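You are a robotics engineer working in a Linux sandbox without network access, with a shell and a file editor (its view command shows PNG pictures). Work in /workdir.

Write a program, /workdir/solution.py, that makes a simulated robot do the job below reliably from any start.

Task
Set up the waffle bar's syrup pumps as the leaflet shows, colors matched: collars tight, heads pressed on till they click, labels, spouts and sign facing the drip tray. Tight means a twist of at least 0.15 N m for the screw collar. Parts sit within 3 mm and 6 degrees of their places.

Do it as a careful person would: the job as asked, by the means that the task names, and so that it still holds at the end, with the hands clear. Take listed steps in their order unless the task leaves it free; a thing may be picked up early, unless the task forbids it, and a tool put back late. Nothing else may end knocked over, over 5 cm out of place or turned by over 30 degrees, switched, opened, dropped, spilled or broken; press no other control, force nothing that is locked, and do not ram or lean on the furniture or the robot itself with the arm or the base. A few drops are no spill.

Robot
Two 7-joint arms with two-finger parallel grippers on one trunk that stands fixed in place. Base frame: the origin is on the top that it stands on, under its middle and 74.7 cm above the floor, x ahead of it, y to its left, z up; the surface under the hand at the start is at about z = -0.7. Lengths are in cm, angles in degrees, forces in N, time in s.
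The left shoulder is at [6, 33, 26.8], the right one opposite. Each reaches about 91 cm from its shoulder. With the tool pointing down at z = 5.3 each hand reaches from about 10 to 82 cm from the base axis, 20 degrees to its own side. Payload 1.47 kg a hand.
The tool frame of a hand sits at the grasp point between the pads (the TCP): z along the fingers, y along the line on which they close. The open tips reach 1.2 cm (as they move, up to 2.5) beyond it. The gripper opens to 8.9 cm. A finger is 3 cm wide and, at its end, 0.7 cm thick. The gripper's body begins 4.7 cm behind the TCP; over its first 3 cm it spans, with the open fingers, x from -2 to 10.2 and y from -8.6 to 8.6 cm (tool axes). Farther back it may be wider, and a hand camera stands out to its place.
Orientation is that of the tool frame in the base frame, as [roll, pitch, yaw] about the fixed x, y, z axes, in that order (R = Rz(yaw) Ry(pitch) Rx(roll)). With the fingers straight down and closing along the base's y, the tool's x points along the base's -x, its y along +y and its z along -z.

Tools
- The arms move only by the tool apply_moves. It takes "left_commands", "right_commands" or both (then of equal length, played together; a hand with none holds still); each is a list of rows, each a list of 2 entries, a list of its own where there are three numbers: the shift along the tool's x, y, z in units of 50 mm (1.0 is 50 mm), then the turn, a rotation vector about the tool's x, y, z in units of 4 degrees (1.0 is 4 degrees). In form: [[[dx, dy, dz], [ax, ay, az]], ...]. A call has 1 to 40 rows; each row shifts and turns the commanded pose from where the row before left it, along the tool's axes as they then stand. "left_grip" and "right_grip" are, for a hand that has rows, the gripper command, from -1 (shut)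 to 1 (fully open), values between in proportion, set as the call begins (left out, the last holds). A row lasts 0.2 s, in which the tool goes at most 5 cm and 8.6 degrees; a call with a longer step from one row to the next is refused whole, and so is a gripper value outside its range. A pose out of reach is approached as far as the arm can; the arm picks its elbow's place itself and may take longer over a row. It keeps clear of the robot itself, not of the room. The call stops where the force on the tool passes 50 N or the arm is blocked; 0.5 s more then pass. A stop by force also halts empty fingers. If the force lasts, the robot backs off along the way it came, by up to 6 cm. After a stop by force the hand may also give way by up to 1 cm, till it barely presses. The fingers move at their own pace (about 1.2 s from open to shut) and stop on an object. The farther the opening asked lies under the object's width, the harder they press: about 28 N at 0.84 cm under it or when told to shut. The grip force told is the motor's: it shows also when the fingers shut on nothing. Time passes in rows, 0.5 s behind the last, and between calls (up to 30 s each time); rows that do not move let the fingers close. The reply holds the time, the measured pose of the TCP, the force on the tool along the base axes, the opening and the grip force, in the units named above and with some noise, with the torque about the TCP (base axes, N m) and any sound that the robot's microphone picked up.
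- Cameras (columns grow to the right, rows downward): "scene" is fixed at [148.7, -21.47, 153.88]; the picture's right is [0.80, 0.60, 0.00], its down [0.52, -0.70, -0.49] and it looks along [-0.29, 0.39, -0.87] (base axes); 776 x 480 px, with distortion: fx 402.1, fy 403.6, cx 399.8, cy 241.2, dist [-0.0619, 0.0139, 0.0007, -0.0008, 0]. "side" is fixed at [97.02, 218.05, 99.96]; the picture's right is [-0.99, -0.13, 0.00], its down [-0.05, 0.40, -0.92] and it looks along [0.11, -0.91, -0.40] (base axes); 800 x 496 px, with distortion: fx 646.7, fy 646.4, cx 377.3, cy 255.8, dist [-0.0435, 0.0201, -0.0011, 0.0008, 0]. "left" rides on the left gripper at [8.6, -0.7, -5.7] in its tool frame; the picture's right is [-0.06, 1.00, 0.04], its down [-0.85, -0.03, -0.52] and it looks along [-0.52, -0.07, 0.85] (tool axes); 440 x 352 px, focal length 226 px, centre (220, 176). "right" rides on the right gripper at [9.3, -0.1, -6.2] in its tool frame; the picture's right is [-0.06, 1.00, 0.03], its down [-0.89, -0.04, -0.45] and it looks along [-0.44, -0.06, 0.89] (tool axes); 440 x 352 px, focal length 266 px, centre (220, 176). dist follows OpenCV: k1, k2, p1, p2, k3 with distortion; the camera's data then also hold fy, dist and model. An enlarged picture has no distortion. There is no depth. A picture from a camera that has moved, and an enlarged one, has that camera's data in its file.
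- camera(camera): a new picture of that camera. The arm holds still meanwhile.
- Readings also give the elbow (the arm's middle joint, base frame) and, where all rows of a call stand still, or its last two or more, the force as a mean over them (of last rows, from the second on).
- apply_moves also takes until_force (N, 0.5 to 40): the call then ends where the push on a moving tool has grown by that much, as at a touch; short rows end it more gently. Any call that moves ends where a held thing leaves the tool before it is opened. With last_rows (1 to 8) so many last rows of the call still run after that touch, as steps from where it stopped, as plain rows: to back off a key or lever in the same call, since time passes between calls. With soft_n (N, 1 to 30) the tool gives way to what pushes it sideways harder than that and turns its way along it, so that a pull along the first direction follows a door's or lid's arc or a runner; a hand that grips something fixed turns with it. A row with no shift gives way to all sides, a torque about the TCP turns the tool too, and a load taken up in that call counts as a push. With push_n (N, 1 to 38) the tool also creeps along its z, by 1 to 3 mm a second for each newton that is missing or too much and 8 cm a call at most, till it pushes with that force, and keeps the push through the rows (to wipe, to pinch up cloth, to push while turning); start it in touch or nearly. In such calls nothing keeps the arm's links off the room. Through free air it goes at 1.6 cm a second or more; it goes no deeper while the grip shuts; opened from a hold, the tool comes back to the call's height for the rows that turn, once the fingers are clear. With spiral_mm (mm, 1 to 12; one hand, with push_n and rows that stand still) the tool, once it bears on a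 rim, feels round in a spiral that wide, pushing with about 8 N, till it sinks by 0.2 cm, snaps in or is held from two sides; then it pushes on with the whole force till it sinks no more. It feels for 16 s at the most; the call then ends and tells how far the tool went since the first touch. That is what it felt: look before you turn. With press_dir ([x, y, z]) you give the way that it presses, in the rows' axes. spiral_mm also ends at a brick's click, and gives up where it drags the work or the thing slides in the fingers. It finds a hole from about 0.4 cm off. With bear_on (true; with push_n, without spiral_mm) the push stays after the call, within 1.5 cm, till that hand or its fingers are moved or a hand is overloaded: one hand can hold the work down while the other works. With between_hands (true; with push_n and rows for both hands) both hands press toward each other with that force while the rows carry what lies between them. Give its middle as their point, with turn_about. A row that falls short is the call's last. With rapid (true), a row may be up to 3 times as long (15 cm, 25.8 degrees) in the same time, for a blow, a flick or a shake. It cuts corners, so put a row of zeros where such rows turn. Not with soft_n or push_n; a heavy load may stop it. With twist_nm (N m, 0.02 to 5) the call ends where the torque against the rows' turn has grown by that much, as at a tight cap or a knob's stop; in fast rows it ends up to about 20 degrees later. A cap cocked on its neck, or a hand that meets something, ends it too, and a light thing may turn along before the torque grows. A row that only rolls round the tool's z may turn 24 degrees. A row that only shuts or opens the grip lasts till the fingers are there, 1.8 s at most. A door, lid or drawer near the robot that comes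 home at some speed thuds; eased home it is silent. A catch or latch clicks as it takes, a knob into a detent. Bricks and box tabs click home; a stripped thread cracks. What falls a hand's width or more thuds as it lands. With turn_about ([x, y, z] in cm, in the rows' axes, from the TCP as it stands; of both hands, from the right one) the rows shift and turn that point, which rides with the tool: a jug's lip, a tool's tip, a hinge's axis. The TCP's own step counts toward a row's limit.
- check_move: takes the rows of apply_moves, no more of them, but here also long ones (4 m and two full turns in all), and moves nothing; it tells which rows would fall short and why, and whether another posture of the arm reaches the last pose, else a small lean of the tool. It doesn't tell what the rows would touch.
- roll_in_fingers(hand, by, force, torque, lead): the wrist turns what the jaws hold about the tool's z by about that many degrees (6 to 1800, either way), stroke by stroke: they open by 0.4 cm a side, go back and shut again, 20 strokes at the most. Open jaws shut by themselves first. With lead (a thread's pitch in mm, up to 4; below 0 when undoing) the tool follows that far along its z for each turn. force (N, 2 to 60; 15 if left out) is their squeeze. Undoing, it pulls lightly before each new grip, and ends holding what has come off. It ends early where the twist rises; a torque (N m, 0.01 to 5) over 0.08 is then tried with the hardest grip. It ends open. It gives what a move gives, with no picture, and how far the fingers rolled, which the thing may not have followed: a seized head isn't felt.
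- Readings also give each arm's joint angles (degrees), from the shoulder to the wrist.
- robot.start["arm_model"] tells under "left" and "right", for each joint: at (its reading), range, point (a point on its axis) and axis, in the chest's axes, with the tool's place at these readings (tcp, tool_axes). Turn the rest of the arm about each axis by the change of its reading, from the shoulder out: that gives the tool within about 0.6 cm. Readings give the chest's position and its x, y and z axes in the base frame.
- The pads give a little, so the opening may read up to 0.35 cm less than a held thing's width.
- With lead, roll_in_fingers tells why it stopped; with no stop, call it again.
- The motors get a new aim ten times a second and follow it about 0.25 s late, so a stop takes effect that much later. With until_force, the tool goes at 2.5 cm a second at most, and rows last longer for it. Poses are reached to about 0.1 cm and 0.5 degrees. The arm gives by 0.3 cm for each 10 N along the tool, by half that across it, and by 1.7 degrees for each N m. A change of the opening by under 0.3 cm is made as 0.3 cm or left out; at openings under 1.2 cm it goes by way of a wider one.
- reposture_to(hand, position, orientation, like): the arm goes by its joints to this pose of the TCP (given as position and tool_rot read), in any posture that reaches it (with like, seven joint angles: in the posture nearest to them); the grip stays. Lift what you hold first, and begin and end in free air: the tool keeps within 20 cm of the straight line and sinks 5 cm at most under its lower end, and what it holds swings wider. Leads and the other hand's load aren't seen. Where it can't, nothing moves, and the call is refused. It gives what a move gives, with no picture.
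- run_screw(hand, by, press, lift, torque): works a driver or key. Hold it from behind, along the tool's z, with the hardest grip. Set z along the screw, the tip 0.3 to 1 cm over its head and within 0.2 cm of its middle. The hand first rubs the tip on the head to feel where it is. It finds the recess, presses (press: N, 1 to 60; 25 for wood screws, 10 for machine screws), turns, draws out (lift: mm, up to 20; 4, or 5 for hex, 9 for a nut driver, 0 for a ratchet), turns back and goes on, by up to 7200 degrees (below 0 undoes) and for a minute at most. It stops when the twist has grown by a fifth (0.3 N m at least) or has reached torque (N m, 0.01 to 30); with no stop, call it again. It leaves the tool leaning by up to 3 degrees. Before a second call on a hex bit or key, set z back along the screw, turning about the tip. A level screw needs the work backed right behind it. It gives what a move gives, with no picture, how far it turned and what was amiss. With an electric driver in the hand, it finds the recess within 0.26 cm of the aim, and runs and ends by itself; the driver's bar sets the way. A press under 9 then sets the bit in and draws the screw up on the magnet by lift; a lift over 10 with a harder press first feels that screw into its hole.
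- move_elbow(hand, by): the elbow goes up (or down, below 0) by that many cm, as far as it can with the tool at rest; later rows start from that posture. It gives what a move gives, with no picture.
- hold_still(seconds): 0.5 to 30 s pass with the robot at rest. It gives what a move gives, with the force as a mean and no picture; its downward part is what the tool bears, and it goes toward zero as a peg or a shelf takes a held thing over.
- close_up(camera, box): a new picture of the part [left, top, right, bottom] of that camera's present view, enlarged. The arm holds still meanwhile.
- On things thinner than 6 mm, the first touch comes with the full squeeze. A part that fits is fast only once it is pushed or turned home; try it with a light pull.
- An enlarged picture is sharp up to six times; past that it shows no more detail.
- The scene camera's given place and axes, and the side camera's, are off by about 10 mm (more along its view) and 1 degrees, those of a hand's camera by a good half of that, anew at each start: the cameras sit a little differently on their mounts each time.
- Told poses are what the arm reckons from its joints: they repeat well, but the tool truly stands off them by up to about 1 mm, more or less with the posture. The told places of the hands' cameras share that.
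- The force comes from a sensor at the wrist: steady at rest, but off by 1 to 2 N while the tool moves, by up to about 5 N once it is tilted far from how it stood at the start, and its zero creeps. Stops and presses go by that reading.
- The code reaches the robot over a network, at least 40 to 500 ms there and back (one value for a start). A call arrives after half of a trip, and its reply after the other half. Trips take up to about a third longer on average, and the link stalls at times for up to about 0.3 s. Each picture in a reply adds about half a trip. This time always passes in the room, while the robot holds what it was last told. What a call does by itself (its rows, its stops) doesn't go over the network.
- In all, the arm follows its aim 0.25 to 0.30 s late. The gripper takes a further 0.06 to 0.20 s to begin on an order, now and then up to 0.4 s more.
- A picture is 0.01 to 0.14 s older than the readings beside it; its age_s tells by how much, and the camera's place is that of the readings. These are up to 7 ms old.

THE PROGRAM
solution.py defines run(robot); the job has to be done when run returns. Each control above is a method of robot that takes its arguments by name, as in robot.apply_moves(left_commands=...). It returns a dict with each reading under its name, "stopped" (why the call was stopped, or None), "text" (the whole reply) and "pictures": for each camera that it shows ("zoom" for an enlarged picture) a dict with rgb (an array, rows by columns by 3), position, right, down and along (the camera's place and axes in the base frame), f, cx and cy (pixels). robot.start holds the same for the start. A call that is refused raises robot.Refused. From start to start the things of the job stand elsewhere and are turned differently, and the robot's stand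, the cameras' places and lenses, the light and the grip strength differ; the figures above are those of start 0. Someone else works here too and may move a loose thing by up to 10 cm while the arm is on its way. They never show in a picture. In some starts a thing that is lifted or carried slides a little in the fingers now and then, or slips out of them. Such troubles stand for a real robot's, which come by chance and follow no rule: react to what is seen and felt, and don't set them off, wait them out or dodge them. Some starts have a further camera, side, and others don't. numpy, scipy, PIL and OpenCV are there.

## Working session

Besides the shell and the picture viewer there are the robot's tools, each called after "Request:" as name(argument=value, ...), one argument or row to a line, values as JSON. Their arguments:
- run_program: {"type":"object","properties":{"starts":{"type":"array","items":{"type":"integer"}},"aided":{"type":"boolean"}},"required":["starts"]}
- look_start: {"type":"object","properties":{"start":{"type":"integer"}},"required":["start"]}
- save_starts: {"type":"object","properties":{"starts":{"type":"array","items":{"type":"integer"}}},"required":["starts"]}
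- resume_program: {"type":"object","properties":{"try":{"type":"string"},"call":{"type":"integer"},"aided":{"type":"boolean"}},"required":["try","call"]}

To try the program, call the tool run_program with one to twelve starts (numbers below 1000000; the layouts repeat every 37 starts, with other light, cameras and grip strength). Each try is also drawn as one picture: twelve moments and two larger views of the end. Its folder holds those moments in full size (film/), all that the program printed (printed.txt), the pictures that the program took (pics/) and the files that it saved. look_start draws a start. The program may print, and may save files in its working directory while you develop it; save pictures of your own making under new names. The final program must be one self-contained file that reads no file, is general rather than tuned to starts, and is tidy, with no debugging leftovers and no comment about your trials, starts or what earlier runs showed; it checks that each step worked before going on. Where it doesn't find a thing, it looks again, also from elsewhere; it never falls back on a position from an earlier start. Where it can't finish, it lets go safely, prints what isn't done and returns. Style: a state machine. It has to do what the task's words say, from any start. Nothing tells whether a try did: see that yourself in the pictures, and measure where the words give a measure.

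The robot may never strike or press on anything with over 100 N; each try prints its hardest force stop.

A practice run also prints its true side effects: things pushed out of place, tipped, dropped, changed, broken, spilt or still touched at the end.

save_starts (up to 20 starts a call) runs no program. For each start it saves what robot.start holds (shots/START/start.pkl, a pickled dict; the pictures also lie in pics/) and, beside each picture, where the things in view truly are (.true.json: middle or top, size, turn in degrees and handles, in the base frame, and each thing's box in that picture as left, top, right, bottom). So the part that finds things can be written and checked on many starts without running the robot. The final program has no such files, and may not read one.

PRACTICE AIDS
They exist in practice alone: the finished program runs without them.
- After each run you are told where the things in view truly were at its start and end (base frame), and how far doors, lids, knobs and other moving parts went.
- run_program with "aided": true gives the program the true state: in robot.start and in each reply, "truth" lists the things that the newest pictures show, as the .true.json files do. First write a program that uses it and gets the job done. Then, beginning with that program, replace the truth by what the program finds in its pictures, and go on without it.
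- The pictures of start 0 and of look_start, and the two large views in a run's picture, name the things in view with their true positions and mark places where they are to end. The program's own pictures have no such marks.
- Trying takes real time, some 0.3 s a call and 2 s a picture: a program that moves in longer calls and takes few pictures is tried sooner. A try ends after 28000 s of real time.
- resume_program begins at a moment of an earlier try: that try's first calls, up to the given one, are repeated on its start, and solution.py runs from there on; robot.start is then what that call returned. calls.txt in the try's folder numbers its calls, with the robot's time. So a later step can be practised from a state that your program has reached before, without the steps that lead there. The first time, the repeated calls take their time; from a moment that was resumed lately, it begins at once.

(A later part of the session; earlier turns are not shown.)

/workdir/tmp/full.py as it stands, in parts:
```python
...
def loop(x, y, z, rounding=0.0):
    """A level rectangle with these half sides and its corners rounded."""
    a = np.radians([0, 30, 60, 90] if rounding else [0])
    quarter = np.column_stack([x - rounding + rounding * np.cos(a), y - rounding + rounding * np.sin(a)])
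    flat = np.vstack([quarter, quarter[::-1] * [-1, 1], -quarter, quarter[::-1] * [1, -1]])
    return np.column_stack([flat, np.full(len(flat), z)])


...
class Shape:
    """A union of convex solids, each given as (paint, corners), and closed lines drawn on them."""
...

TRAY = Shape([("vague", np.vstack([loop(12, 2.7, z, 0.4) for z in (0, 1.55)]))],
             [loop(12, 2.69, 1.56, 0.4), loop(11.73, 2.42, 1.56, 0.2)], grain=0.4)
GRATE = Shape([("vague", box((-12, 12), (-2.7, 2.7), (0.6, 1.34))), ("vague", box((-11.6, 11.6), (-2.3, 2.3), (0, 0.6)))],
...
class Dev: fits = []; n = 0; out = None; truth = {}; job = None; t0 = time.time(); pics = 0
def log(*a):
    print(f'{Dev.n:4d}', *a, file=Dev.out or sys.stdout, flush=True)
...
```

```bash
cd /workdir && cat dev/wrap.py dev/full.py dev/v.py dev/t_tray.py dev/fake.py
```

```text
# ================= DEV WRAPPER (not part of the final program) =================
import pickle, os, sys, time, traceback, copy
np.set_printoptions(precision=2, suppress=True, linewidth=220)
MID = dict(caddy=(3.75,-3.85,1.9), tray=(0,0,.9), grate=(0,0,.7), sign=(0,0,5), crock=(0,0,4.5), barrel=(0,0,5.1), collar=(0,0,.8), head=(0,-2,1.25), leaflet=(0,0,13.25))
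class Dev: fits = []; n = 0; out = None; truth = {}; job = None; t0 = time.time(); pics = 0
def log(*a):
    print(f'{Dev.n:4d}', *a, file=Dev.out or sys.stdout, flush=True)
def pv(T): return f"{T[:3,3].round(2)} z{T[:3,2].round(2)} yaw{np.degrees(np.arctan2(T[1,0],T[0,0])):.1f}"
def terr(name, pose):
    m = carry(pose, np.array(MID[name], float))
    ts = [t for t in Dev.truth.values() if t['name'].split()[-1] == name]
    if not ts: return ''
    t = min(ts, key=lambda t: np.linalg.norm(m - t['centre']))
    return f"ERR{(m - t['centre']).round(2)} tilt {angle(pose[:3,2], Z):.1f}/{t['tilt']} yaw {t['yaw']}"
class Recorder:
    def __init__(self, robot):
        self._r, self.start, self.Refused = robot, robot.start, robot.Refused
        self._k = 0; self._dump(('start', {}, robot.start))
    def _dump(self, item):
        name, kw, r = item
        if isinstance(r, dict):
            self._rd = {**self.__dict__.get('_rd', {}), **{k: v for k, v in r.items() if k.startswith(('left_', 'right_'))}}; r = {**self._rd, **r}
        if isinstance(r, dict) and r.get('pictures'):
            r = dict(r); r['pictures'] = {k: {**p, 'rgb': cv2.imencode('.jpg', np.ascontiguousarray(p['rgb']), [cv2.IMWRITE_JPEG_QUALITY, 98, cv2.IMWRITE_JPEG_SAMPLING_FACTOR, cv2.IMWRITE_JPEG_SAMPLING_FACTOR_444])[1]} for k, p in r['pictures'].items()}
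        with open('calls.pkl', 'ab') as f: pickle.dump((Dev.n, name, kw, r), f)
    def __getattr__(self, name):
        if name.startswith('_'): raise AttributeError(name)
        def call(**kw):
            Dev.n += 1
            opts = {k: (np.round(v, 2).tolist() if not isinstance(v, str) else v) for k, v in kw.items() if 'commands' not in k and k not in ('box', 'like', 'camera', 'hand', 'position', 'orientation')}
            try: r = getattr(self._r, name)(**kw)
            except self.Refused as e:
                log('   REFUSED', name, opts, np.round(kw.get('position', 0), 1), np.round(kw.get('like', 0)), e); self._dump((name, kw, str(e))); raise
            self._dump((name, kw, r))
            if name == 'close_up':
                Dev.pics += 1; Dev.truth = dict(enumerate(r.get('truth') or []))
                log('   .pic', kw['camera'])
            else:
                side = kw.get('hand') or ('left' if 'left_commands' in kw else 'right')
                extra = {k: v for k, v in r.items() if k not in ('pictures','text','truth','t','chest position','chest axes','arm_model') and not k.startswith(('left_','right_')) and 'joints allow' not in k and v is not None and k != 'stops so far'}
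                extra = {k: (v.split('hand): ')[-1].split('; the comm')[0].replace('the force on the tool changed by as much as was asked', 'TOUCH') if isinstance(v, str) else v) for k, v in extra.items() if not k.startswith('stopped in')}
                if name != 'check_move': log('   ' + ('!' if extra or set(opts) - {side + '_grip', 'until_force'} else '.') + side[0], name[:5], len(kw.get(side + '_commands', [])), opts or '', r.get(side + '_position'), r.get(side + '_tool_rot'), 'F', r.get(side + '_force'), 'w', r.get(side + '_gripper_width'), extra or '')
            return r
        return call
def snapshot(job, name):
    st = dict(name=name, n=Dev.n)
    shapes = {id(k.shape): n for n, k in KINDS.items()}; shapes[id(HOLDERS)] = 'holders'
    class P(pickle.Pickler):
        def persistent_id(self, o):
            if isinstance(o, Shape) and id(o) in shapes: return ('shape', shapes[id(o)])
            if o is job.robot: return ('robot', 0)
            if o is job.arms[0].readings: return ('readings', 0)
            if isinstance(o, View): return ('view', (getattr(o, 'n', 0), job.arms[1].lens is o.lens))
            if isinstance(o, Fitting): return ('fitting', [n for n, f in FITTINGS.items() if f is o][0])
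    import types; m = sys.modules.setdefault(Arm.__module__, types.ModuleType(Arm.__module__)); m.__dict__.update({k: globals()[k] for k in ('Thing','Lens','Arm','Chain','Place','Grasp','Shape')})
    import io; b = io.BytesIO(); P(b).dump(job.__dict__); st['job'] = b.getvalue()
    with open('states.pkl', 'ab') as f: pickle.dump(st, f)
def records(path):
    out = []
    with open(path, 'rb') as f:
        while True:
            try: out.append(pickle.load(f))
            except Exception: return out
            if isinstance(out[-1], tuple) and isinstance(out[-1][3], dict) and 'left_position' not in out[-1][3]:
                out[-1][3].update({k: v for k, v in [o for o in out[:-1] if isinstance(o[3], dict)][-1][3].items() if k.startswith(('left_', 'right_'))})
def decode(r):
    if isinstance(r, dict) and r.get('pictures'):
        r = dict(r); r['pictures'] = {k: {**p, 'rgb': cv2.imdecode(p['rgb'], 1)} for k, p in r['pictures'].items()}
    return r
def view_of(rec, arm):
    n, name, kw, r = rec; r = decode(r); side = kw['camera']
    v = View(r['pictures']['zoom'], arm.lens, arm.mount, r[side+'_gripper_width']); v.n = n; v.truth = r.get('truth'); return v
def restore(folder, n, robot, readings):
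    import io
    st = [s for s in records(folder + '/states.pkl') if s['n'] <= n]
    st = [s for s in st if s['n'] == st[-1]['n']][0]
    calls = {c[0]: c for c in records(folder + '/calls.pkl')}; views = []
    class U(pickle.Unpickler):
        def find_class(self, module, name):
            return globals()[name] if name in ('Thing','Lens','Arm','Chain','Place','Grasp','Shape') else super().find_class(module, name)
        def persistent_load(self, p):
            k, v = p
            if k == 'view':
                if v[0] not in calls: return None
                views.append((View.__new__(View), v)); return views[-1][0]
            return {'shape': lambda: HOLDERS if v == 'holders' else KINDS[v].shape, 'robot': lambda: robot, 'readings': lambda: readings, 'fitting': lambda: FITTINGS[v]}[k]()
    job = Job.__new__(Job); job.__dict__.update(U(io.BytesIO(st['job'])).load())
    for v, (k, left) in views: v.__dict__.update(view_of(calls[k], job.arms[int(left)]).__dict__)
    Dev.job = job
    return job, st
def spy(owner, name, after):
    f = owner[name] if isinstance(owner, dict) else getattr(owner, name)
    def g(*a, **k):
        t = time.process_time(); r = f(*a, **k); after(r, time.process_time() - t, *a, **k); return r
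    if isinstance(owner, dict): owner[name] = g
    else: setattr(owner, name, g)
def state_spy(name):
    f = getattr(Job, name)
    def g(self):
        log(f'== {name} [{self.place and self.place.title}] {self.arm.side} {time.time() - Dev.t0:.0f}s')
        if Dev.out: snapshot(self, name)
        try: return f(self)
        except Trouble as e: log('TROUBLE', e); raise
        except Exception as e: log('TROUBLE EXC', traceback.format_exc()); raise
    setattr(Job, name, g)
for _n in 'survey read_labels choose seek trace locate plan pick carry_over insert tighten press check recover finish hand_over put_down inspect take_stock'.split():
    if hasattr(Job, _n): state_spy(_n)
def _search(r, t, name, colour, *a, **k):
    d = distinct(r)[:4]
    log(' search', name, colour or '', [round(float(s), 2) for s, _ in d], pv(r[0][1]) if r else '', terr(name, r[0][1]) if r else '', f'{t:.1f}s')
spy(globals(), 'search', _search)
spy(globals(), 'plan_pick', lambda r, t, arm, part, *a: log(' plan_pick', arm.side, f'{r[0]:.1f}', r[1] and pv(part.pose @ r[1].pose), r[2], f'{t:.1f}s'))
spy(globals(), 'marked_way', lambda r, t, *a: log(' marked', None if r is None else pv(r)))
spy(Arm, 'shoot', lambda r, t, *a: setattr(r, 'n', Dev.n))
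spy(Arm, 'travel', lambda r, t, *a: t > 3 and log(' slow travel', f'{t:.1f}s'))
spy(Job, 'refine', lambda r, t, self, part, *a: log(' refine', part.name, pv(part.pose), terr(part.name, part.pose)))
spy(Job, 'review_hold', lambda r, t, self, *a: log(' hold', 'SLID' if r else '', Dev.fits[-19][0], max(Dev.fits[-18:], key=lambda f: f[0]), 'vs grasp', (self.arm.hold @ self.grasp.pose)[:3,3].round(2), turn_between(np.eye(4), self.arm.hold @ self.grasp.pose).round(1), terr(self.arm.held.name, self.arm.held.pose)))
spy(Job, 'above_seat', lambda r, t, *a: log(' above', round(r, 2)))
spy(Place, 'misfit', lambda r, t, *a: log(' misfit', np.round(r, 2)))
def _fit(r, t, shape, pose, views, *a, **k):
    who = sys._getframe(2).f_code.co_name
    if who == '<genexpr>': who = sys._getframe(3).f_code.co_name
    if who == 'review_hold': Dev.fits = Dev.fits[-30:] + [(round(float(r[1]), 2), round(float(shape.stray(r[0], views[0].fingers.pose @ Dev.job.arm.hold)), 2))]
    elif who == 'follow_caddy': log('   caddy', len(views), f'share {r[1]:.2f}', (r[0] - pose)[:2,3].round(2), f'{gap(pose, r[0])[1]:.1f} stray {CADDY.stray(pose, r[0]):.2f}', terr('caddy', r[0]))
    elif who not in ('search', 'refine'): log('   fit', who, len(views), f'share {r[1]:.2f}', (carry(r[0], shape.middle) - carry(pose, shape.middle)).round(2), f'{gap(pose, r[0])[1]:.1f}')
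spy(globals(), 'fit', _fit)
def run(robot):
    Dev.out = open('trace.txt', 'w')
    if RESUME: Dev.n = RESUME[1]
    robot = Recorder(robot)
    try:
        if RESUME:
            job, st = restore('/workdir/runs/' + RESUME[0], RESUME[1], robot, dict(robot.start))
            first = getattr(job, RESUME[2] if len(RESUME) > 2 else st['name'])
            def once(): del job.survey; return first
            job.survey = once
        else: job = Job(robot)
        Dev.job = job
        job.run()
    except Exception:
        log(traceback.format_exc()); print(traceback.format_exc()[-600:])
    import resource
    print(f'mem {resource.getrusage(0).ru_maxrss // 1024} calls {Dev.n} pics {Dev.pics} real {time.time() - Dev.t0:.0f}s cpu {time.process_time():.0f}s')
"""src + dev wrapper, importable offline."""
import glob, sys
sys.path.insert(0,'/workdir')
_src = '\n'.join(open(f).read() for f in sorted(glob.glob('/workdir/src/p*.py'))) + '\nRESUME=None\n' + open('/workdir/dev/wrap.py').read()
open('/workdir/tmp/full.py','w').write(_src)
exec(compile(_src, '/workdir/tmp/full.py', 'exec'))
from dev.mont import montage
def draw(view, things, others=(), scale=2, colour=(0,255,0)):
    im = cv2.resize(view.rgb, None, fx=scale, fy=scale, interpolation=cv2.INTER_CUBIC)
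    for t in things:
        w = view.outline(t.shape, t.pose, [o for o in others if o is not t])
        for p in view.project(carry(t.pose, t.shape.points[w]))[0] * scale - 0.5:
            cv2.circle(im, tuple((p * 16).astype(int)), 12, colour, -1, cv2.LINE_AA, 4)
    return im
def load(run, n):
    """job as it was at the last state change at or before call n, and the calls."""
    folder = '/workdir/runs/' + run
    calls = {c[0]: c for c in records(folder + '/calls.pkl')}
    st = [s for s in records(folder + '/states.pkl') if s['n'] <= n][-1]
    readings = {}
    for k in sorted(calls):
        if k <= st['n'] and isinstance(calls[k][3], dict): readings.update(calls[k][3])
    job, st = restore(folder, n, None, readings)
    return job, calls, st
def pics(job, calls, a, b):
    return [view_of(calls[k], job.arms[calls[k][2]['camera'] == 'left']) for k in sorted(calls) if a <= k <= b and calls[k][1] == 'close_up']
"""python -m dev.v RUN a b [n] [scale] [raw]: pictures of calls a..b with the things as known at call n (default b)."""
from dev.full import *
run, a, b = sys.argv[1], int(sys.argv[2]), int(sys.argv[3])
n = int(sys.argv[4]) if len(sys.argv) > 4 else b
sc = float(sys.argv[5]) if len(sys.argv) > 5 else 1
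job, calls, st = load(run, n); V = pics(job, calls, a, b)
T = [] if len(sys.argv) > 6 else job.things
montage([draw(v, T, T) for v in V], min(len(V), int(4 / sc)), 'tmp/m.png', [v.n for v in V], sc / 2)
from dev.full import *
import glob
D=[]
for r in sorted(glob.glob('runs/022_*')):
    r=r.split('/')[1]; sts=[s for s in records('runs/'+r+'/states.pkl') if s['name']=='pick'][:2]
    for s in sts:
        job,calls,st=load(r,s['n']); V=job.views+pics(job,calls,s['n']+1,s['n']+5)[:1]
        part=job.place.part; D.append((V,part.pose,job.besides(part)))
def mk(h,a,b,r,h2,w,r2):
    return Shape([("vague", np.vstack([loop(a, b, z, r) for z in (0, min(h,h2)-.01)]))],[loop(a, b, h, r), loop(a-w, b-w, h2, r2)], grain=0.4)
def ev(p):
    S=mk(*p); return np.mean([fit(S,P,V,o,0.3,(1,1,.001,.01,.01,3))[1] for V,P,o in D])
p=[1.78,12,2.69,.4,1.78,.27,.2]; best=ev(p); print(ev([1.56,12,2.69,.4,1.56,.27,.2]),best)
for step in (.06,.03):
  for i in range(7):
    for sg in (1,-1):
        while True:
            q=list(p); q[i]+=sg*step; v=ev(q) if q[i]>0.02 else 0
            if v>best+.001: p,best=q,v
            else: break
  print(np.round(p,2),best,flush=True)
S=mk(*p); V,P,o=D[4]; P=fit(S,P,V,o,0.3,(1,1,.001,.01,.01,3))[0]
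montage([draw(v,[Thing('t',S,P)]) for v in V],2,'tmp/m.png',None,.75)
"""Crude offline robot: perfect motion, flat-shaded pictures. python -m dev.fake START"""
from dev.full import *
from dev.truth import things as tthings, start as tstart
RGB = dict(brown=(125,85,70), wood=(205,160,95), white=(245,245,240), cream=(235,220,180), black=(60,60,60), steel=(150,155,155), vague=(140,150,148), red=(200,35,50), blue=(35,70,200), orange=(235,130,35))
class Fake:
    class Refused(Exception): pass
    def __init__(self, s, change=None):
        self.start = tstart(s); self.r = {k: v for k, v in self.start.items() if k != 'pictures'}
        self.arms = {side: Arm(None, side, dict(self.start)) for side in ('left','right')}
        self.pose = {k: a.pose for k, a in self.arms.items()}; self.w = dict(left=8.88, right=8.88); self.held = {}
        self.T = []
        for t in tthings(s):
            k = t['name'].split()[-1]
            if k in KINDS:
                col = {'maple':'orange','blueberry':'blue','strawberry':'red'}.get(t['name'].split()[0], t['name'].split()[0]) if k in ('crock','head') else None
                self.T.append(Thing(k, KINDS[k].shape, shift(*t['centre']) @ turn(t['yaw']*Z) @ turn(t['tilt']*X) @ shift(*-np.array(MID[k])), col))
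        self.cp = [t for t in self.T if t.name == 'caddy'][0].pose
        self.T.append(Thing('holders', HOLDERS, self.cp)); self.hulls = {}; self.events = change(self) if change else None
    def reply(self, **more):
        for k, T in self.pose.items():
            q, ok, sp = self.arms[k].chain.solve([T])
            if not ok[0]: log('FAKE: unreachable', k, pv(T))
            self.r.update({k+'_position': list(T[:3,3].round(2).tolist()), k+'_tool_rot': Rotation.from_matrix(T[:3,:3]).as_euler('xyz', degrees=True).round(2).tolist(), k+'_gripper_width': self.w[k], k+'_joint angles': q[0], k+'_elbow': sp[0,1], k+'_mean force': [0,0,0]})
        return {**self.r, 'stopped': None, 'pictures': {}, **more}
    def apply_moves(self, **kw):
        side = 'left' if 'left_commands' in kw else 'right'; job = Dev.job; rows = kw[side+'_commands']
        assert 1 <= len(rows) <= 40
        if side+'_grip' in kw:
            w = (kw[side+'_grip'] + 1) * 4.45
            if side in self.held and w > self.w[side]:
                t = self.held.pop(side)[0]; p = job.place
                if not self.held:
                    if gap(t.pose, p.seat)[0] < p.fitting.snug + .1: t.pose = placed(t.pose, p.seat[:3,3])
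                    else: t.pose = shift(z=-over_floor(self.cp, carry(t.pose, t.shape.corners)).min()) @ t.pose
            elif side not in self.held:
                for t in self.T:
                    p = carry(inverse(self.pose[side]) @ t.pose, t.shape.skin); p = p[(abs(p[:,0]) < 1.35) & (abs(p[:,1]) < self.w[side]/2) & (p[:,2] < 2.2) & (p[:,2] > -1.5)]
                    if len(p) > 2 and t.name in FITTINGS:
                        ww = job.grasp.width if t.name == job.place.name else np.ptp(p[:,1])
                        if w < ww: w = ww; self.held[side] = (t, inverse(self.pose[side]) @ t.pose)
            else: w = self.w[side]
            self.w[side] = round(float(w), 2)
        for d, a in rows:
            if np.linalg.norm(d) > 1 or np.linalg.norm(a) * 4 > 8.6: raise self.Refused('row too long')
            self.pose[side] = self.pose[side] @ shift(*np.array(d)*5) @ turn(np.array(a)*4)
            if side in self.held:
                t, h = self.held[side]; t.pose = self.pose[side] @ h; p = job.place
                if self.events and self.events(side, t):
                    del self.held[side]; self.w[side] = 0.0
                    return self.reply(stopped='the held thing left the tool')
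                if 'until_force' in kw and self.pose[side][2,:3] @ d < -1e-4 and (np.linalg.norm((t.pose-p.seat)[:2,3]) < .5 and t.pose[2,3] < p.seat[2,3] + p.fitting.snug - .4 or over_floor(self.cp, carry(t.pose, t.shape.corners)).min() < 0): return self.reply(stopped='force')
        return self.reply(**({'heard': 'snap'} if kw.get('until_force', 0) > 25 else {}))
    def roll_in_fingers(self, **kw): return self.reply(stopped='the twist at the wrist rose to the torque asked for', **{'fingers rolled': 750})
    def reposture_to(self, hand, position, orientation, like):
        T = shift(*position); T[:3,:3] = Rotation.from_euler('xyz', orientation, degrees=True).as_matrix(); self.pose[hand] = T
        if hand in self.held:
            t, h = self.held[hand]; t.pose = T @ h
            if self.events and self.events(hand, t):
                del self.held[hand]; self.w[hand] = 0.0
                return self.reply(stopped='the held thing left the tool')
        return self.reply()
    def move_elbow(self, **kw): return self.reply()
    def hold_still(self, **kw): return self.reply()
    def close_up(self, camera, box):
        a = self.arms[camera]; C = self.pose[camera] @ a.mount; z = 440 / (box[2] - box[0])
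        f, c = a.focus * z, (np.array([220,176]) - box[:2]) * z
        im = np.zeros((704, 880, 3), np.uint8); im[:] = (240,190,110); zb = np.zeros((704,880), np.float32)
        u, v = np.meshgrid((np.arange(880)+.5)/2, (np.arange(704)+.5)/2); rays = np.dstack([(u-c[0])/f, (v-c[1])/f, np.ones_like(u)]).astype(np.float32)
        def poly(P, col, n=None, bias=0):
            q = carry(inverse(C), P)
            if q[:,2].min() < 0.5: return
            px = (c + f * q[:,:2] / q[:,2:]) * 2 - .5
            lo = np.clip(np.floor(px.min(0)).astype(int), 0, [880,704]); hi = np.clip(np.ceil(px.max(0)).astype(int) + 1, 0, [880,704])
            if (hi <= lo).any(): return
            m = np.zeros((hi-lo)[::-1], np.uint8); cv2.fillConvexPoly(m, ((px - lo) * 16).round().astype(np.int32), 1, 8, 4)
            nn = n @ C[:3,:3]; d = nn @ q[0]
            if d > -1e-3: return
            sl = np.s_[lo[1]:hi[1], lo[0]:hi[0]]; inv = np.minimum(rays[sl] @ nn / d, 1 / q[:,2].min()) * (1 + bias); m = (m > 0) & (inv > zb[sl])
            zb[sl][m] = inv[m]; im[sl][m] = np.clip(np.array(col) * (0.8 + 0.2 * n[2] + .08 * n[0] + .04 * n[1]), 0, 255)
        for x in range(-38, 44, 10):
            for y in (-28, -11): poly(carry(self.cp, np.array([(x,y,0),(min(x+10,44),y,0),(min(x+10,44),y+17,0),(x,y+17,0)], float)), (225,200,150), Z)
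        for t in self.T + [Thing('fingers', gripper(round(self.w[k],1), False), self.pose[k]) for k in self.pose]:
            q = carry(inverse(C), t.middle)
            if q[2] > t.shape.radius + 1 and (abs(c + f*q[:2]/q[2] - [220,176]) > np.array([220,176]) + 1.5*f*t.shape.radius/q[2]).any(): continue
            paints = dict(caddy=['brown']*2, holders=['wood']*4, leaflet=['white'], tray=['vague'], grate=['vague']*2, sign=['wood'], crock=['cream',t.colour,'cream'], barrel=['white']*4+['steel'], collar=['black'], head=[t.colour]*4, fingers=['black']*8)[t.name]
            for so, pa in zip(t.shape.solids, paints):
                if id(so) not in self.hulls:
                    h = ConvexHull(so); fs = []
                    for e in np.unique(h.equations.round(5), axis=0):
                        P = so[abs(so @ e[:3] + e[3]) < 2e-3]; F = frame(P.mean(0), [.3,.5,.7], e[:3]); l = carry(inverse(F), P); fs.append((P[np.argsort(np.arctan2(l[:,1], l[:,0]))], e[:3]))
                    self.hulls[id(so)] = fs
                for P, n in self.hulls[id(so)]: poly(carry(t.pose, P), RGB[pa], t.pose[:3,:3] @ n)
            rect = lambda x, y, z: np.array([(x[0],y,z[0]),(x[1],y,z[0]),(x[1],y,z[1]),(x[0],y,z[1])], float)
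            marks = dict(caddy=lambda: [(loop(2.82,2.82,3.8)+[x,0,0], (90,55,40), Z) for x in POCKETS] + [(loop(2.9,.5,3.8)+[*SLOT,0], (70,45,35), Z), (loop(12.15,2.83,1.38)+[*RECESS,0], (100,65,52), Z)] + [(rect((x-3.2,x+3.2),-4,(1.7,3.3)), RGB[k], -Y) for x, k in zip(POCKETS, ('orange','blue','red'))],
                tray=lambda: [(loop(11.73,2.42,1.56,.2), (90,105,100), Z)], grate=lambda: [(loop(.2,1.7,1.35,.19)+[x,0,0], (40,40,40), Z) for x in np.linspace(-11.05,11.05,23)],
                crock=lambda: [(lathe((.84,9)), (40,35,30), Z), (rect((-2.2,2.2),-2.68,(2.9,6.3)), RGB[t.colour], -Y)], collar=lambda: [(lathe((.74,1.56)), (20,20,20), Z), (lathe((1.45,0)), (25,25,25), -Z)], sign=lambda: [(rect((-2.5,2.5),-.4,(5,9.7)), (40,40,40), -Y)]).get(t.name, list)()
            for P, col, n in marks: poly(carry(t.pose, P), col, t.pose[:3,:3] @ n, 2e-3)
        im = cv2.resize(im, (440,352), interpolation=cv2.INTER_AREA)
        truth = [dict(name=t.name, centre=carry(t.pose, np.array(MID[t.name], float)), tilt=round(angle(t.pose[:3,2], Z)), yaw=round(np.degrees(np.arctan2(t.pose[1,0], t.pose[0,0])))) for t in self.T if t.name in MID]
        return self.reply(truth=truth, pictures={'zoom': dict(rgb=im, position=C[:3,3], right=C[:3,0], down=C[:3,1], along=C[:3,2], f=f, cx=c[0], cy=c[1])})
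def go(s, change=None, tag=''):
    import os, shutil
    d = f'/workdir/runs/000_fake{s}{tag}'; shutil.rmtree(d, ignore_errors=True); os.makedirs(d); os.chdir(d)
    run(Fake(s, change))
if __name__ == '__main__': go(int(sys.argv[1]))
```

```bash
cd /workdir && python - <<'E'
import re
p='src/p2_shapes.py'; s=open(p).read()
s=s.replace('''TRAY = Shape([("vague", np.vstack([loop(12, 2.7, z, 0.4) for z in (0, 1.55)]))],
             [loop(12, 2.69, 1.56, 0.4), loop(11.73, 2.42, 1.56, 0.2)], grain=0.4)''','''TRAY = Shape([("vague", np.vstack([loop(12, 2.69, z, 0.46) for z in (0, 1.74)]))],
             [loop(12, 2.69, 1.75, 0.46), loop(11.73, 2.42, 1.78, 0.2)], grain=0.4)''')
open(p,'w').write(s)
p='dev/full.py'; s=open(p).read()
s=s.replace("from dev.mont import montage","Dev.out = None; _log = log\ndef log(*a):\n    if Dev.out: _log(*a)\nfrom dev.mont import montage")
open(p,'w').write(s)
E
grep -v '^ *[0-9]*    \.' runs/022_start115/trace.txt | cut -c1-220 | sed -n 1,140p
```

```text
   0 == survey [None] right 0s
  34  search caddy  [0.19, 0.09, 0.06, 0.06] [42.91  0.89 -0.68] z[-0.  0.  1.] yaw83.5 ERR[ 0.06  0.28 -0.88] tilt 0.0/0 yaw 84.0 4.6s
  34    fit calibrate 16 share 0.63 [ 0.05 -0.32  0.8 ] 0.5
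  34    fit calibrate 16 share 0.63 [0. 0. 0.] 0.0
  34    fit calibrate 16 share 0.63 [ 0. -0.  0.] 0.0
  34    fit calibrate 16 share 0.63 [-0. -0. -0.] 0.0
  34    fit calibrate 16 share 0.31 [ 0.4   0.46 -0.05] 1.8
  34    fit calibrate 16 share 0.31 [ 0.01 -0.01  0.  ] 0.1
  34    fit calibrate 16 share 0.31 [ 0.01 -0.01  0.02] 0.0
  34    fit calibrate 16 share 0.31 [ 0.   -0.01  0.02] 0.0
  34    fit calibrate 16 share 0.42 [ 0.37 -2.52  0.89] 5.9
  34    fit calibrate 16 share 0.44 [ 0.06 -0.04 -0.01] 0.4
  34    fit calibrate 16 share 0.44 [ 0. -0.  0.] 0.0
  34    fit calibrate 16 share 0.44 [ 0. -0. -0.] 0.0
  34    fit calibrate 16 share 0.29 [ 0.13 -0.3   0.95] 0.5
  34    fit calibrate 16 share 0.29 [ 0.01 -0.08  0.12] 0.1
  34    fit calibrate 16 share 0.29 [ 0. -0.  0.] 0.0
  34    fit calibrate 16 share 0.29 [0. 0. 0.] 0.0
  34  search leaflet  [0.34, 0.22, 0.15, 0.15] [20.12  4.27 -0.36] z[-0.  0.  1.] yaw85.7  6.8s
  34  search sign  [0.28] [ 39.07 -30.84   0.63] z[0.01 0.   1.  ] yaw83.1 ERR[ 0.01 -0.12  0.03] tilt 0.5/0 yaw -96.0 0.2s
  34  search grate  [0.41, 0.28, 0.24, 0.18] [63.5   4.42  0.17] z[-0.01 -0.    1.  ] yaw-96.0 ERR[ 0.09  0.01 -0.03] tilt 0.4/0 yaw 84.0 6.8s
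  34  search tray  [0.45, 0.34, 0.29, 0.27] [ 60.45 -24.45   0.22] z[0.02 0.01 1.  ] yaw-96.4 ERR[ 0.06 -0.04  0.02] tilt 1.0/0 yaw 84.0 4.8s
  34  search crock red [0.25, 0.09, 0.07, 0.05] [ 39.04 -17.77   0.25] z[ 0. -0.  1.] yaw7.7 ERR[ 0.05 -0.07  0.05] tilt 0.1/0 yaw -82.0 3.0s
  34  search crock orange [0.1, 0.1, 0.1, 0.1] [54.35 46.28  2.32] z[-0.99  0.11  0.1 ] yaw-96.5 ERR[10.91 64.49 -1.91] tilt 84.1/0 yaw -82.0 3.5s
  34  search crock blue [0.34, 0.08, 0.06, 0.06] [ 28.77 -23.67  -0.51] z[0.01 0.01 1.  ] yaw75.1 ERR[ 0.   -0.04  0.09] tilt 0.6/0 yaw -105.0 3.3s
  34  search head red [0.44, 0.26] [72.81 29.64  0.  ] z[-0.16 -0.    0.99] yaw20.8 ERR[ 0.21  0.06 -0.06] tilt 9.1/0 yaw 21.0 2.1s
  34  search head orange [0.47, 0.22, 0.07, 0.03] [62.09 22.84  0.13] z[-0.   -0.01  1.  ] yaw-92.8 ERR[ 0.09  0.02 -0.02] tilt 0.9/0 yaw -93.0 2.6s
  34  search head blue [0.43, 0.23, 0.05] [54.36 39.62  0.26] z[-0.02 -0.02  1.  ] yaw-29.9 ERR[0.04 0.05 0.05] tilt 1.7/0 yaw -30.0 2.1s
  34  search collar  [0.35, 0.34, 0.32, 0.17] [58.79 48.13 -0.54] z[-0.03 -0.02  1.  ] yaw-55.6 ERR[0.07 0.11 0.06] tilt 2.0/0 yaw -150.0 3.9s
  34  search barrel  [0.35, 0.29, 0.29, 0.19] [37.38 25.07 -0.22] z[-0.91  0.38  0.15] yaw-112.3 ERR[0.03 0.01 0.07] tilt 81.1/81 yaw 78.0 5.5s
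  34 == read_labels [None] left 253s
  36 == take_stock [None] left 279s
  42  search crock orange [0.03, 0.02, 0.02, 0.02] [48.17 40.79  2.72] z[0.15 0.12 0.98] yaw148.4 ERR[ 9.86 59.02  2.44] tilt 11.2/0 yaw -82.0 1.6s
  42 == seek [None] left 292s
  76  search crock orange [0.08, 0.07, 0.07, 0.07] [54.98 46.48  1.32] z[ 0.97 -0.09  0.22] yaw83.3 ERR[20.34 63.77 -2.37] tilt 77.0/0 yaw -82.0 4.3s
  76 == take_stock [None] left 346s
  82  search crock orange [0.07, 0.06, 0.03, 0.01] [55.95 46.2   2.93] z[ 0.99 -0.1  -0.11] yaw84.2 ERR[21.4  63.44 -2.24] tilt 96.0/0 yaw -82.0 1.0s
  82 == seek [None] left 361s
 116  search crock orange [0.12, 0.1, 0.08, 0.08] [11.5  34.95  4.22] z[ 0.91 -0.09 -0.4 ] yaw83.2 ERR[-23.4   52.24  -2.28] tilt 113.7/0 yaw -82.0 5.2s
 116 == take_stock [None] left 419s
 122  search crock orange [0.1, 0.03, 0.03, 0.02] [10.91 26.52  1.84] z[-0.29 -0.03  0.96] yaw85.0 ERR[-29.38  44.09   1.45] tilt 16.8/0 yaw -82.0 1.4s
 122 == choose [None] left 433s
 122 == locate [tray] left 433s
 129  search tray  [0.45, 0.31, 0.28, 0.27] [ 60.43 -24.52   0.3 ] z[ 0.01 -0.    1.  ] yaw-96.1 ERR[ 0.03 -0.12  0.1 ] tilt 0.5/0 yaw 84.0 1.7s
 129  refine tray [ 60.44 -24.51   0.12] z[ 0. -0.  1.] yaw-96.1 ERR[ 0.04 -0.11 -0.08] tilt 0.0/0 yaw 84.0
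 129  misfit [26.05  0.7   0.2 ]
 129 == plan [tray] right 449s
 129  plan_pick right 3.2 [ 57.89 -24.24   3.25] z[-0.  0. -1.] yaw-96.1 2.49 0.8s
 129 == pick [tray] right 450s
 133    fit pick 1 share 0.69 [ 0.22  0.34 -0.02] 0.4
 133  refine tray [ 60.44 -24.51   0.12] z[-0. -0.  1.] yaw-96.1 ERR[ 0.04 -0.11 -0.08] tilt 0.0/0 yaw 84.0
 138 == carry_over [tray] right 467s
 139  hold SLID 0.43 (0.69, 0.3) vs grasp [ 0.04 -0.   -0.33] [0.  0.1 0. ] ERR[-0.02 -0.18  0.23] tilt 0.2/0 yaw 84.0
 139 == hand_over [tray] right 468s
 139 == put_down [tray] right 468s
 143    !r apply 9 {'until_force': 4} [56.64, -23.98, 3.21] [-180.0, 0.0, -96.2] F [-0.1, 0.0, -0.6] w 0.27 {'stopped': 'TOUCH'}
 145 == choose [tray] right 484s
 145 == locate [tray] right 484s
 153  search tray  [0.45, 0.3, 0.23, 0.17] [ 59.13 -24.27   0.3 ] z[ 0. -0.  1.] yaw83.7 ERR[ 0.03 -0.07  0.1 ] tilt 0.1/0 yaw 84.0 1.5s
 153  refine tray [ 59.13 -24.27   0.12] z[ 0. -0.  1.] yaw83.7 ERR[ 0.03 -0.07 -0.08] tilt 0.0/0 yaw 84.0
 153  misfit [25.37  0.7   0.39]
 153 == plan [tray] right 498s
 153  plan_pick right 3.2 [ 56.58 -23.99   3.25] z[-0.  0. -1.] yaw-96.3 2.49 0.7s
 153 == pick [tray] right 498s
 157    fit pick 1 share 0.64 [ 0.23  0.35 -0.02] 0.4
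 157  refine tray [ 59.13 -24.27   0.12] z[ 0. -0.  1.] yaw83.7 ERR[ 0.03 -0.07 -0.08] tilt 0.0/0 yaw 84.0
 162 == carry_over [tray] right 518s
 163  hold SLID 0.45 (0.7, 0.3) vs grasp [-0.05 -0.   -0.4 ] [0.  0.1 0.1] ERR[ 0.01 -0.1   0.2 ] tilt 0.1/0 yaw 84.0
 163 == hand_over [tray] right 519s
 163 == put_down [tray] right 519s
 167    !r apply 9 {'until_force': 4} [56.57, -23.98, 3.13] [179.9, 0.1, -96.2] F [-0.7, 0.3, 1.5] w 0.27 {'stopped': 'TOUCH'}
 169 == choose [tray] right 536s
 169 == locate [tray] right 536s
 177  search tray  [0.45, 0.31, 0.29, 0.23] [ 59.11 -24.23   0.3 ] z[ 0.01 -0.    1.  ] yaw83.7 ERR[ 0.01 -0.14  0.1 ] tilt 0.3/0 yaw 84.0 1.4s
 177  refine tray [ 59.11 -24.24   0.12] z[ 0. -0.  1.] yaw83.7 ERR[ 0.01 -0.14 -0.08] tilt 0.0/0 yaw 84.0
 177  misfit [25.33  0.7   0.36]
 177 == plan [tray] right 549s
 177  plan_pick right 3.2 [ 56.57 -23.96   3.25] z[-0.  0. -1.] yaw-96.3 2.49 0.7s
 177 == pick [tray] right 549s
 181    fit pick 1 share 0.55 [0.03 0.38 0.02] 0.2
 181  refine tray [ 59.11 -24.23   0.12] z[ 0. -0.  1.] yaw83.7 ERR[ 0.01 -0.13 -0.08] tilt 0.0/0 yaw 84.0
 186 == carry_over [tray] right 567s
 187  hold SLID 0.42 (0.69, 0.29) vs grasp [-0.55 -0.   -0.39] [ 0.  -0.1  0. ] ERR[0.04 0.51 0.24] tilt 0.1/0 yaw 84.0
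 187 == hand_over [tray] right 568s
 187 == put_down [tray] right 568s
 191    !r apply 9 {'until_force': 4} [56.61, -23.98, 3.14] [-179.8, -0.1, -96.2] F [-0.2, 0.0, 0.3] w 0.27 {'stopped': 'TOUCH'}
 193 == choose [tray] right 584s
 193 == locate [tray] right 584s
 201  search tray  [0.45, 0.29, 0.25, 0.23] [ 59.14 -24.31   0.32] z[ 0. -0.  1.] yaw83.7 ERR[ 0.04 -0.11  0.12] tilt 0.1/0 yaw 84.0 1.3s
 201  refine tray [ 59.14 -24.31   0.12] z[ 0. -0.  1.] yaw83.7 ERR[ 0.04 -0.11 -0.08] tilt 0.0/0 yaw 84.0
 201  misfit [25.41  0.7   0.35]
 201 == plan [tray] right 597s
 201  plan_pick right 3.2 [ 56.6  -24.03   3.25] z[-0.  0. -1.] yaw-96.3 2.49 0.7s
 201 == pick [tray] right 598s
 205    fit pick 1 share 0.65 [ 0.2   0.34 -0.02] 0.4
 205  refine tray [ 59.13 -24.31   0.12] z[ 0. -0.  1.] yaw83.7 ERR[ 0.03 -0.11 -0.08] tilt 0.0/0 yaw 84.0
 210 == carry_over [tray] right 614s
 211  hold SLID 0.44 (0.68, 0.32) vs grasp [-0.01 -0.   -0.41] [0.  0.2 0.1] ERR[ 0.01 -0.13  0.23] tilt 0.1/0 yaw 84.0
 211 == hand_over [tray] right 615s
 211 == put_down [tray] right 615s
 215    !r apply 9 {'until_force': 4} [56.62, -23.93, 3.13] [179.9, 0.2, -96.0] F [-0.6, 0.0, 1.2] w 0.27 {'stopped': 'TOUCH'}
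 217 == choose [tray] right 628s
 217 == locate [tray] right 628s
 225  search tray  [0.45, 0.31, 0.28, 0.2] [ 59.19 -24.19   0.29] z[ 0. -0.  1.] yaw83.9 ERR[-0.01 -0.09  0.09] tilt 0.2/0 yaw 84.0 1.3s
 225  refine tray [ 59.19 -24.19   0.12] z[ 0. -0.  1.] yaw83.9 ERR[-0.01 -0.09 -0.08] tilt 0.0/0 yaw 84.0
 225  misfit [25.32  0.7   0.16]
 225 == plan [tray] right 640s
 225  plan_pick right 3.2 [ 56.65 -23.92   3.25] z[-0.  0. -1.] yaw-96.1 2.49 0.7s
 225 == pick [tray] right 641s
 229    fit pick 1 share 0.65 [ 0.22  0.37 -0.02] 0.4
 229  refine tray [ 59.19 -24.19   0.12] z[ 0. -0.  1.] yaw83.9 ERR[-0.01 -0.09 -0.08] tilt 0.0/0 yaw 84.0
 234 == carry_over [tray] right 658s
 235  hold SLID 0.46 (0.69, 0.33) vs grasp [-0.03 -0.   -0.37] [0.  0.2 0.1] ERR[ 0.07 -0.08  0.25] tilt 0.1/0 yaw 84.0
 235 == hand_over [tray] right 659s
 235 == put_down [tray] right 659s
 239    !r apply 9 {'until_force': 4} [56.6, -23.91, 3.18] [-180.0, 0.2, -96.2] F [0.2, 0.3, 0.1] w 0.27 {'stopped': 'TOUCH'}
 241 == choose [tray] right 674s
 241 == locate [tray] right 674s
 249  search tray  [0.41, 0.27, 0.23, 0.16] [ 59.12 -24.19   0.31] z[ 0. -0.  1.] yaw83.7 ERR[ 0.02 -0.1   0.11] tilt 0.1/0 yaw 84.0 1.4s
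 249  refine tray [ 59.12 -24.2    0.12] z[ 0. -0.  1.] yaw83.7 ERR[ 0.02 -0.1  -0.08] tilt 0.0/0 yaw 84.0
 249  misfit [25.29  0.7   0.35]
 249 == plan [tray] right 687s
 249  plan_pick right 3.2 [ 56.57 -23.92   3.25] z[-0.  0. -1.] yaw-96.3 2.49 0.7s
 249 == pick [tray] right 687s
 253    fit pick 1 share 0.62 [ 0.23  0.3  -0.02] 0.4
 253  refine tray [ 59.12 -24.2    0.12] z[-0. -0.  1.] yaw83.7 ERR[ 0.02 -0.1  -0.08] tilt 0.0/0 yaw 84.0
 258 == carry_over [tray] right 703s
 259  hold SLID 0.46 (0.72, 0.3) vs grasp [ 0.01 -0.   -0.4 ] [0.  0.1 0.1] ERR[-0.02 -0.1   0.24] tilt 0.1/0 yaw 84.0
 259 == hand_over [tray] right 704s
 259 == put_down [tray] right 704s
 263    !r apply 9 {'until_force': 4} [56.6, -23.99, 3.14] [-180.0, 0.1, -96.3] F [-0.2, -0.1, -0.4] w 0.27 {'stopped': 'TOUCH'}
 265 == choose [tray] right 719s
 265 == locate [tray] right 719s
 273  search tray  [0.45, 0.31, 0.3, 0.26] [ 59.12 -24.22   0.3 ] z[ 0.01 -0.    1.  ] yaw83.6 ERR[ 0.03 -0.12  0.1 ] tilt 0.3/0 yaw 84.0 1.3s
 273  refine tray [ 59.13 -24.23   0.12] z[ 0. -0.  1.] yaw83.6 ERR[ 0.03 -0.13 -0.08] tilt 0.0/0 yaw 84.0
 273  misfit [25.32  0.7   0.44]
 273 == plan [tray] right 731s
 273  plan_pick right 3.2 [ 56.58 -23.94   3.25] z[-0.  0. -1.] yaw-96.4 2.49 0.7s
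 273 == pick [tray] right 732s
 277    fit pick 1 share 0.63 [ 0.23  0.37 -0.02] 0.4
```

```bash
cd /workdir && export OMP_NUM_THREADS=1 && grep -v '^ *[0-9]*    \.' runs/022_start115/trace.txt | cut -c1-220 | sed -n '141,200p'; python -m dev.v 022_start115 1 18 36 1
```

```text
 277  refine tray [ 59.13 -24.22   0.12] z[ 0. -0.  1.] yaw83.6 ERR[ 0.03 -0.12 -0.08] tilt 0.0/0 yaw 84.0
 282 == carry_over [tray] right 749s
 283  hold SLID 0.45 (0.68, 0.67) vs grasp [-0.57 -0.   -0.35] [ 0. -0.  0.] ERR[0.08 0.49 0.25] tilt 0.0/0 yaw 84.0
 283 == hand_over [tray] right 749s
 283 == put_down [tray] right 749s
 287    !r apply 9 {'until_force': 4} [56.58, -24.01, 3.18] [-180.0, 0.0, -96.4] F [-0.3, 0.5, 0.1] w 0.27 {'stopped': 'TOUCH'}
 289 == choose [tray] right 764s
 289 == locate [tray] right 764s
 297  search tray  [0.41, 0.27, 0.23, 0.22] [ 59.09 -24.34   0.31] z[ 0. -0.  1.] yaw83.5 ERR[-0.01 -0.15  0.11] tilt 0.1/0 yaw 84.0 1.6s
 297  refine tray [ 59.09 -24.35   0.12] z[ 0. -0.  1.] yaw83.5 ERR[-0.01 -0.15 -0.08] tilt 0.0/0 yaw 84.0
 297  misfit [25.43  0.7   0.62]
 297 == plan [tray] right 777s
 297  plan_pick right 3.2 [ 56.55 -24.05   3.25] z[-0.  0. -1.] yaw-96.5 2.49 0.7s
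 297 == pick [tray] right 778s
 301    fit pick 1 share 0.32 [ 0.28 -0.06  0.  ] 2.0
 301  refine tray [ 59.1  -24.35   0.12] z[ 0. -0.  1.] yaw83.5 ERR[ 5.    2.55 -0.08] tilt 0.0/0 yaw 83.0
 306 == carry_over [tray] right 794s
 307  hold SLID 0.15 (0.2, 2.66) vs grasp [-0.29  0.01  0.06] [  0.1 -11.4   0.7] ERR[ 5.57  3.22 -0.16] tilt 11.5/0 yaw 83.0
 312  hold SLID 0.32 (0.42, 0.76) vs grasp [-0.96  0.01  0.36] [  0.  -11.2   0.6] ERR[-5.4  -4.02 -1.32] tilt 0.2/11 yaw -95.0
 316    caddy 1 share 0.61 [-0.04 -0.04] 0.0 stray 0.06 
 317  hold SLID 0.27 (0.42, 0.58) vs grasp [-0.98  0.02  0.84] [  0.1 -10.7   0.7] ERR[-5.38 -3.89 -1.81] tilt 0.5/11 yaw -95.0
 321    caddy 1 share 0.61 [-0.07 -0.03] 0.1 stray 0.11 
 322  hold SLID 0.28 (0.45, 0.71) vs grasp [-1.64  0.02  1.07] [  0.1 -10.5   0.7] ERR[-5.45 -4.5  -2.04] tilt 0.2/11 yaw -95.0
 326    caddy 1 share 0.59 [-0.06 -0.02] 0.2 stray 0.11 
 327  hold SLID 0.29 (0.48, 0.32) vs grasp [-1.71  0.03  1.37] [  0.1 -10.5   0.7] ERR[-5.5  -4.5  -2.39] tilt 0.2/11 yaw -95.0
 328 == insert [tray] right 844s
 329    !r apply 16 {'until_force': 4} [53.55, 0.86, 6.06] [179.8, -10.4, 84.5] F [-0.1, 1.1, -0.8] w 0.27 {'stopped': 'TOUCH'}
 329  above 0.45
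 330    !r apply 4 {'push_n': 10, 'spiral_mm': 4, 'press_dir': [-0.18, -0.0, 0.98]} [53.58, 0.93, 4.57] [179.1, -4.8, 85.0] F [-0.6, 0.4, 0.8] w 0.27 {'stopped': 'it sank and bears again, or is held from two sides', 'the
 330  above -0.91
 332 == check [tray] right 858s
 340    caddy 2 share 0.56 [-0.06 -0.01] 0.1 stray 0.10 ERR[ 0.06 -0.05 -0.08] tilt 0.0/0 yaw 84.0
 340  search tray  [0.0] [50.18 -0.94  0.57] z[0.01 0.   1.  ] yaw-96.4 ERR[-6.71 -5.14 -0.43] tilt 0.8/19 yaw -96.0 0.1s
 340  refine tray [50.19 -0.95  0.57] z[0. 0. 1.] yaw-96.5 ERR[-6.71 -5.15 -0.43] tilt 0.0/19 yaw -96.0
 340 TROUBLE the part does not sit right
 340 == recover [tray] right 869s
 340 == choose [tray] right 869s
 340 == locate [tray] right 869s
 346  search tray  [0.33, 0.26, 0.12, 0.1] [56.96  4.14  0.57] z[-0.01  0.01  1.  ] yaw83.8 ERR[ 0.05 -0.05 -0.43] tilt 0.9/19 yaw -96.0 1.1s
 352  search tray  [0.37, 0.27, 0.21, 0.21] [56.99  4.19  0.67] z[-0.04  0.    1.  ] yaw84.0 ERR[ 0.06 -0.01 -0.34] tilt 2.0/19 yaw -96.0 1.4s
 352  refine tray [56.94  4.21  0.61] z[-0. -0.  1.] yaw84.1 ERR[ 0.04  0.01 -0.39] tilt 0.0/19 yaw -96.0
 352  misfit [7.55 0.21 0.02]
 352 == plan [tray] right 891s
 352  plan_pick right inf None None 0.5s
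 352  plan_pick left inf None None 0.5s
 352  plan_pick right inf None None 0.7s
 352  plan_pick left inf None None 0.7s
 352 TROUBLE there is no way to grasp the part
 352 == recover [tray] right 894s
 352 == choose [tray] right 894s
 352 == finish [tray] right 894s
```

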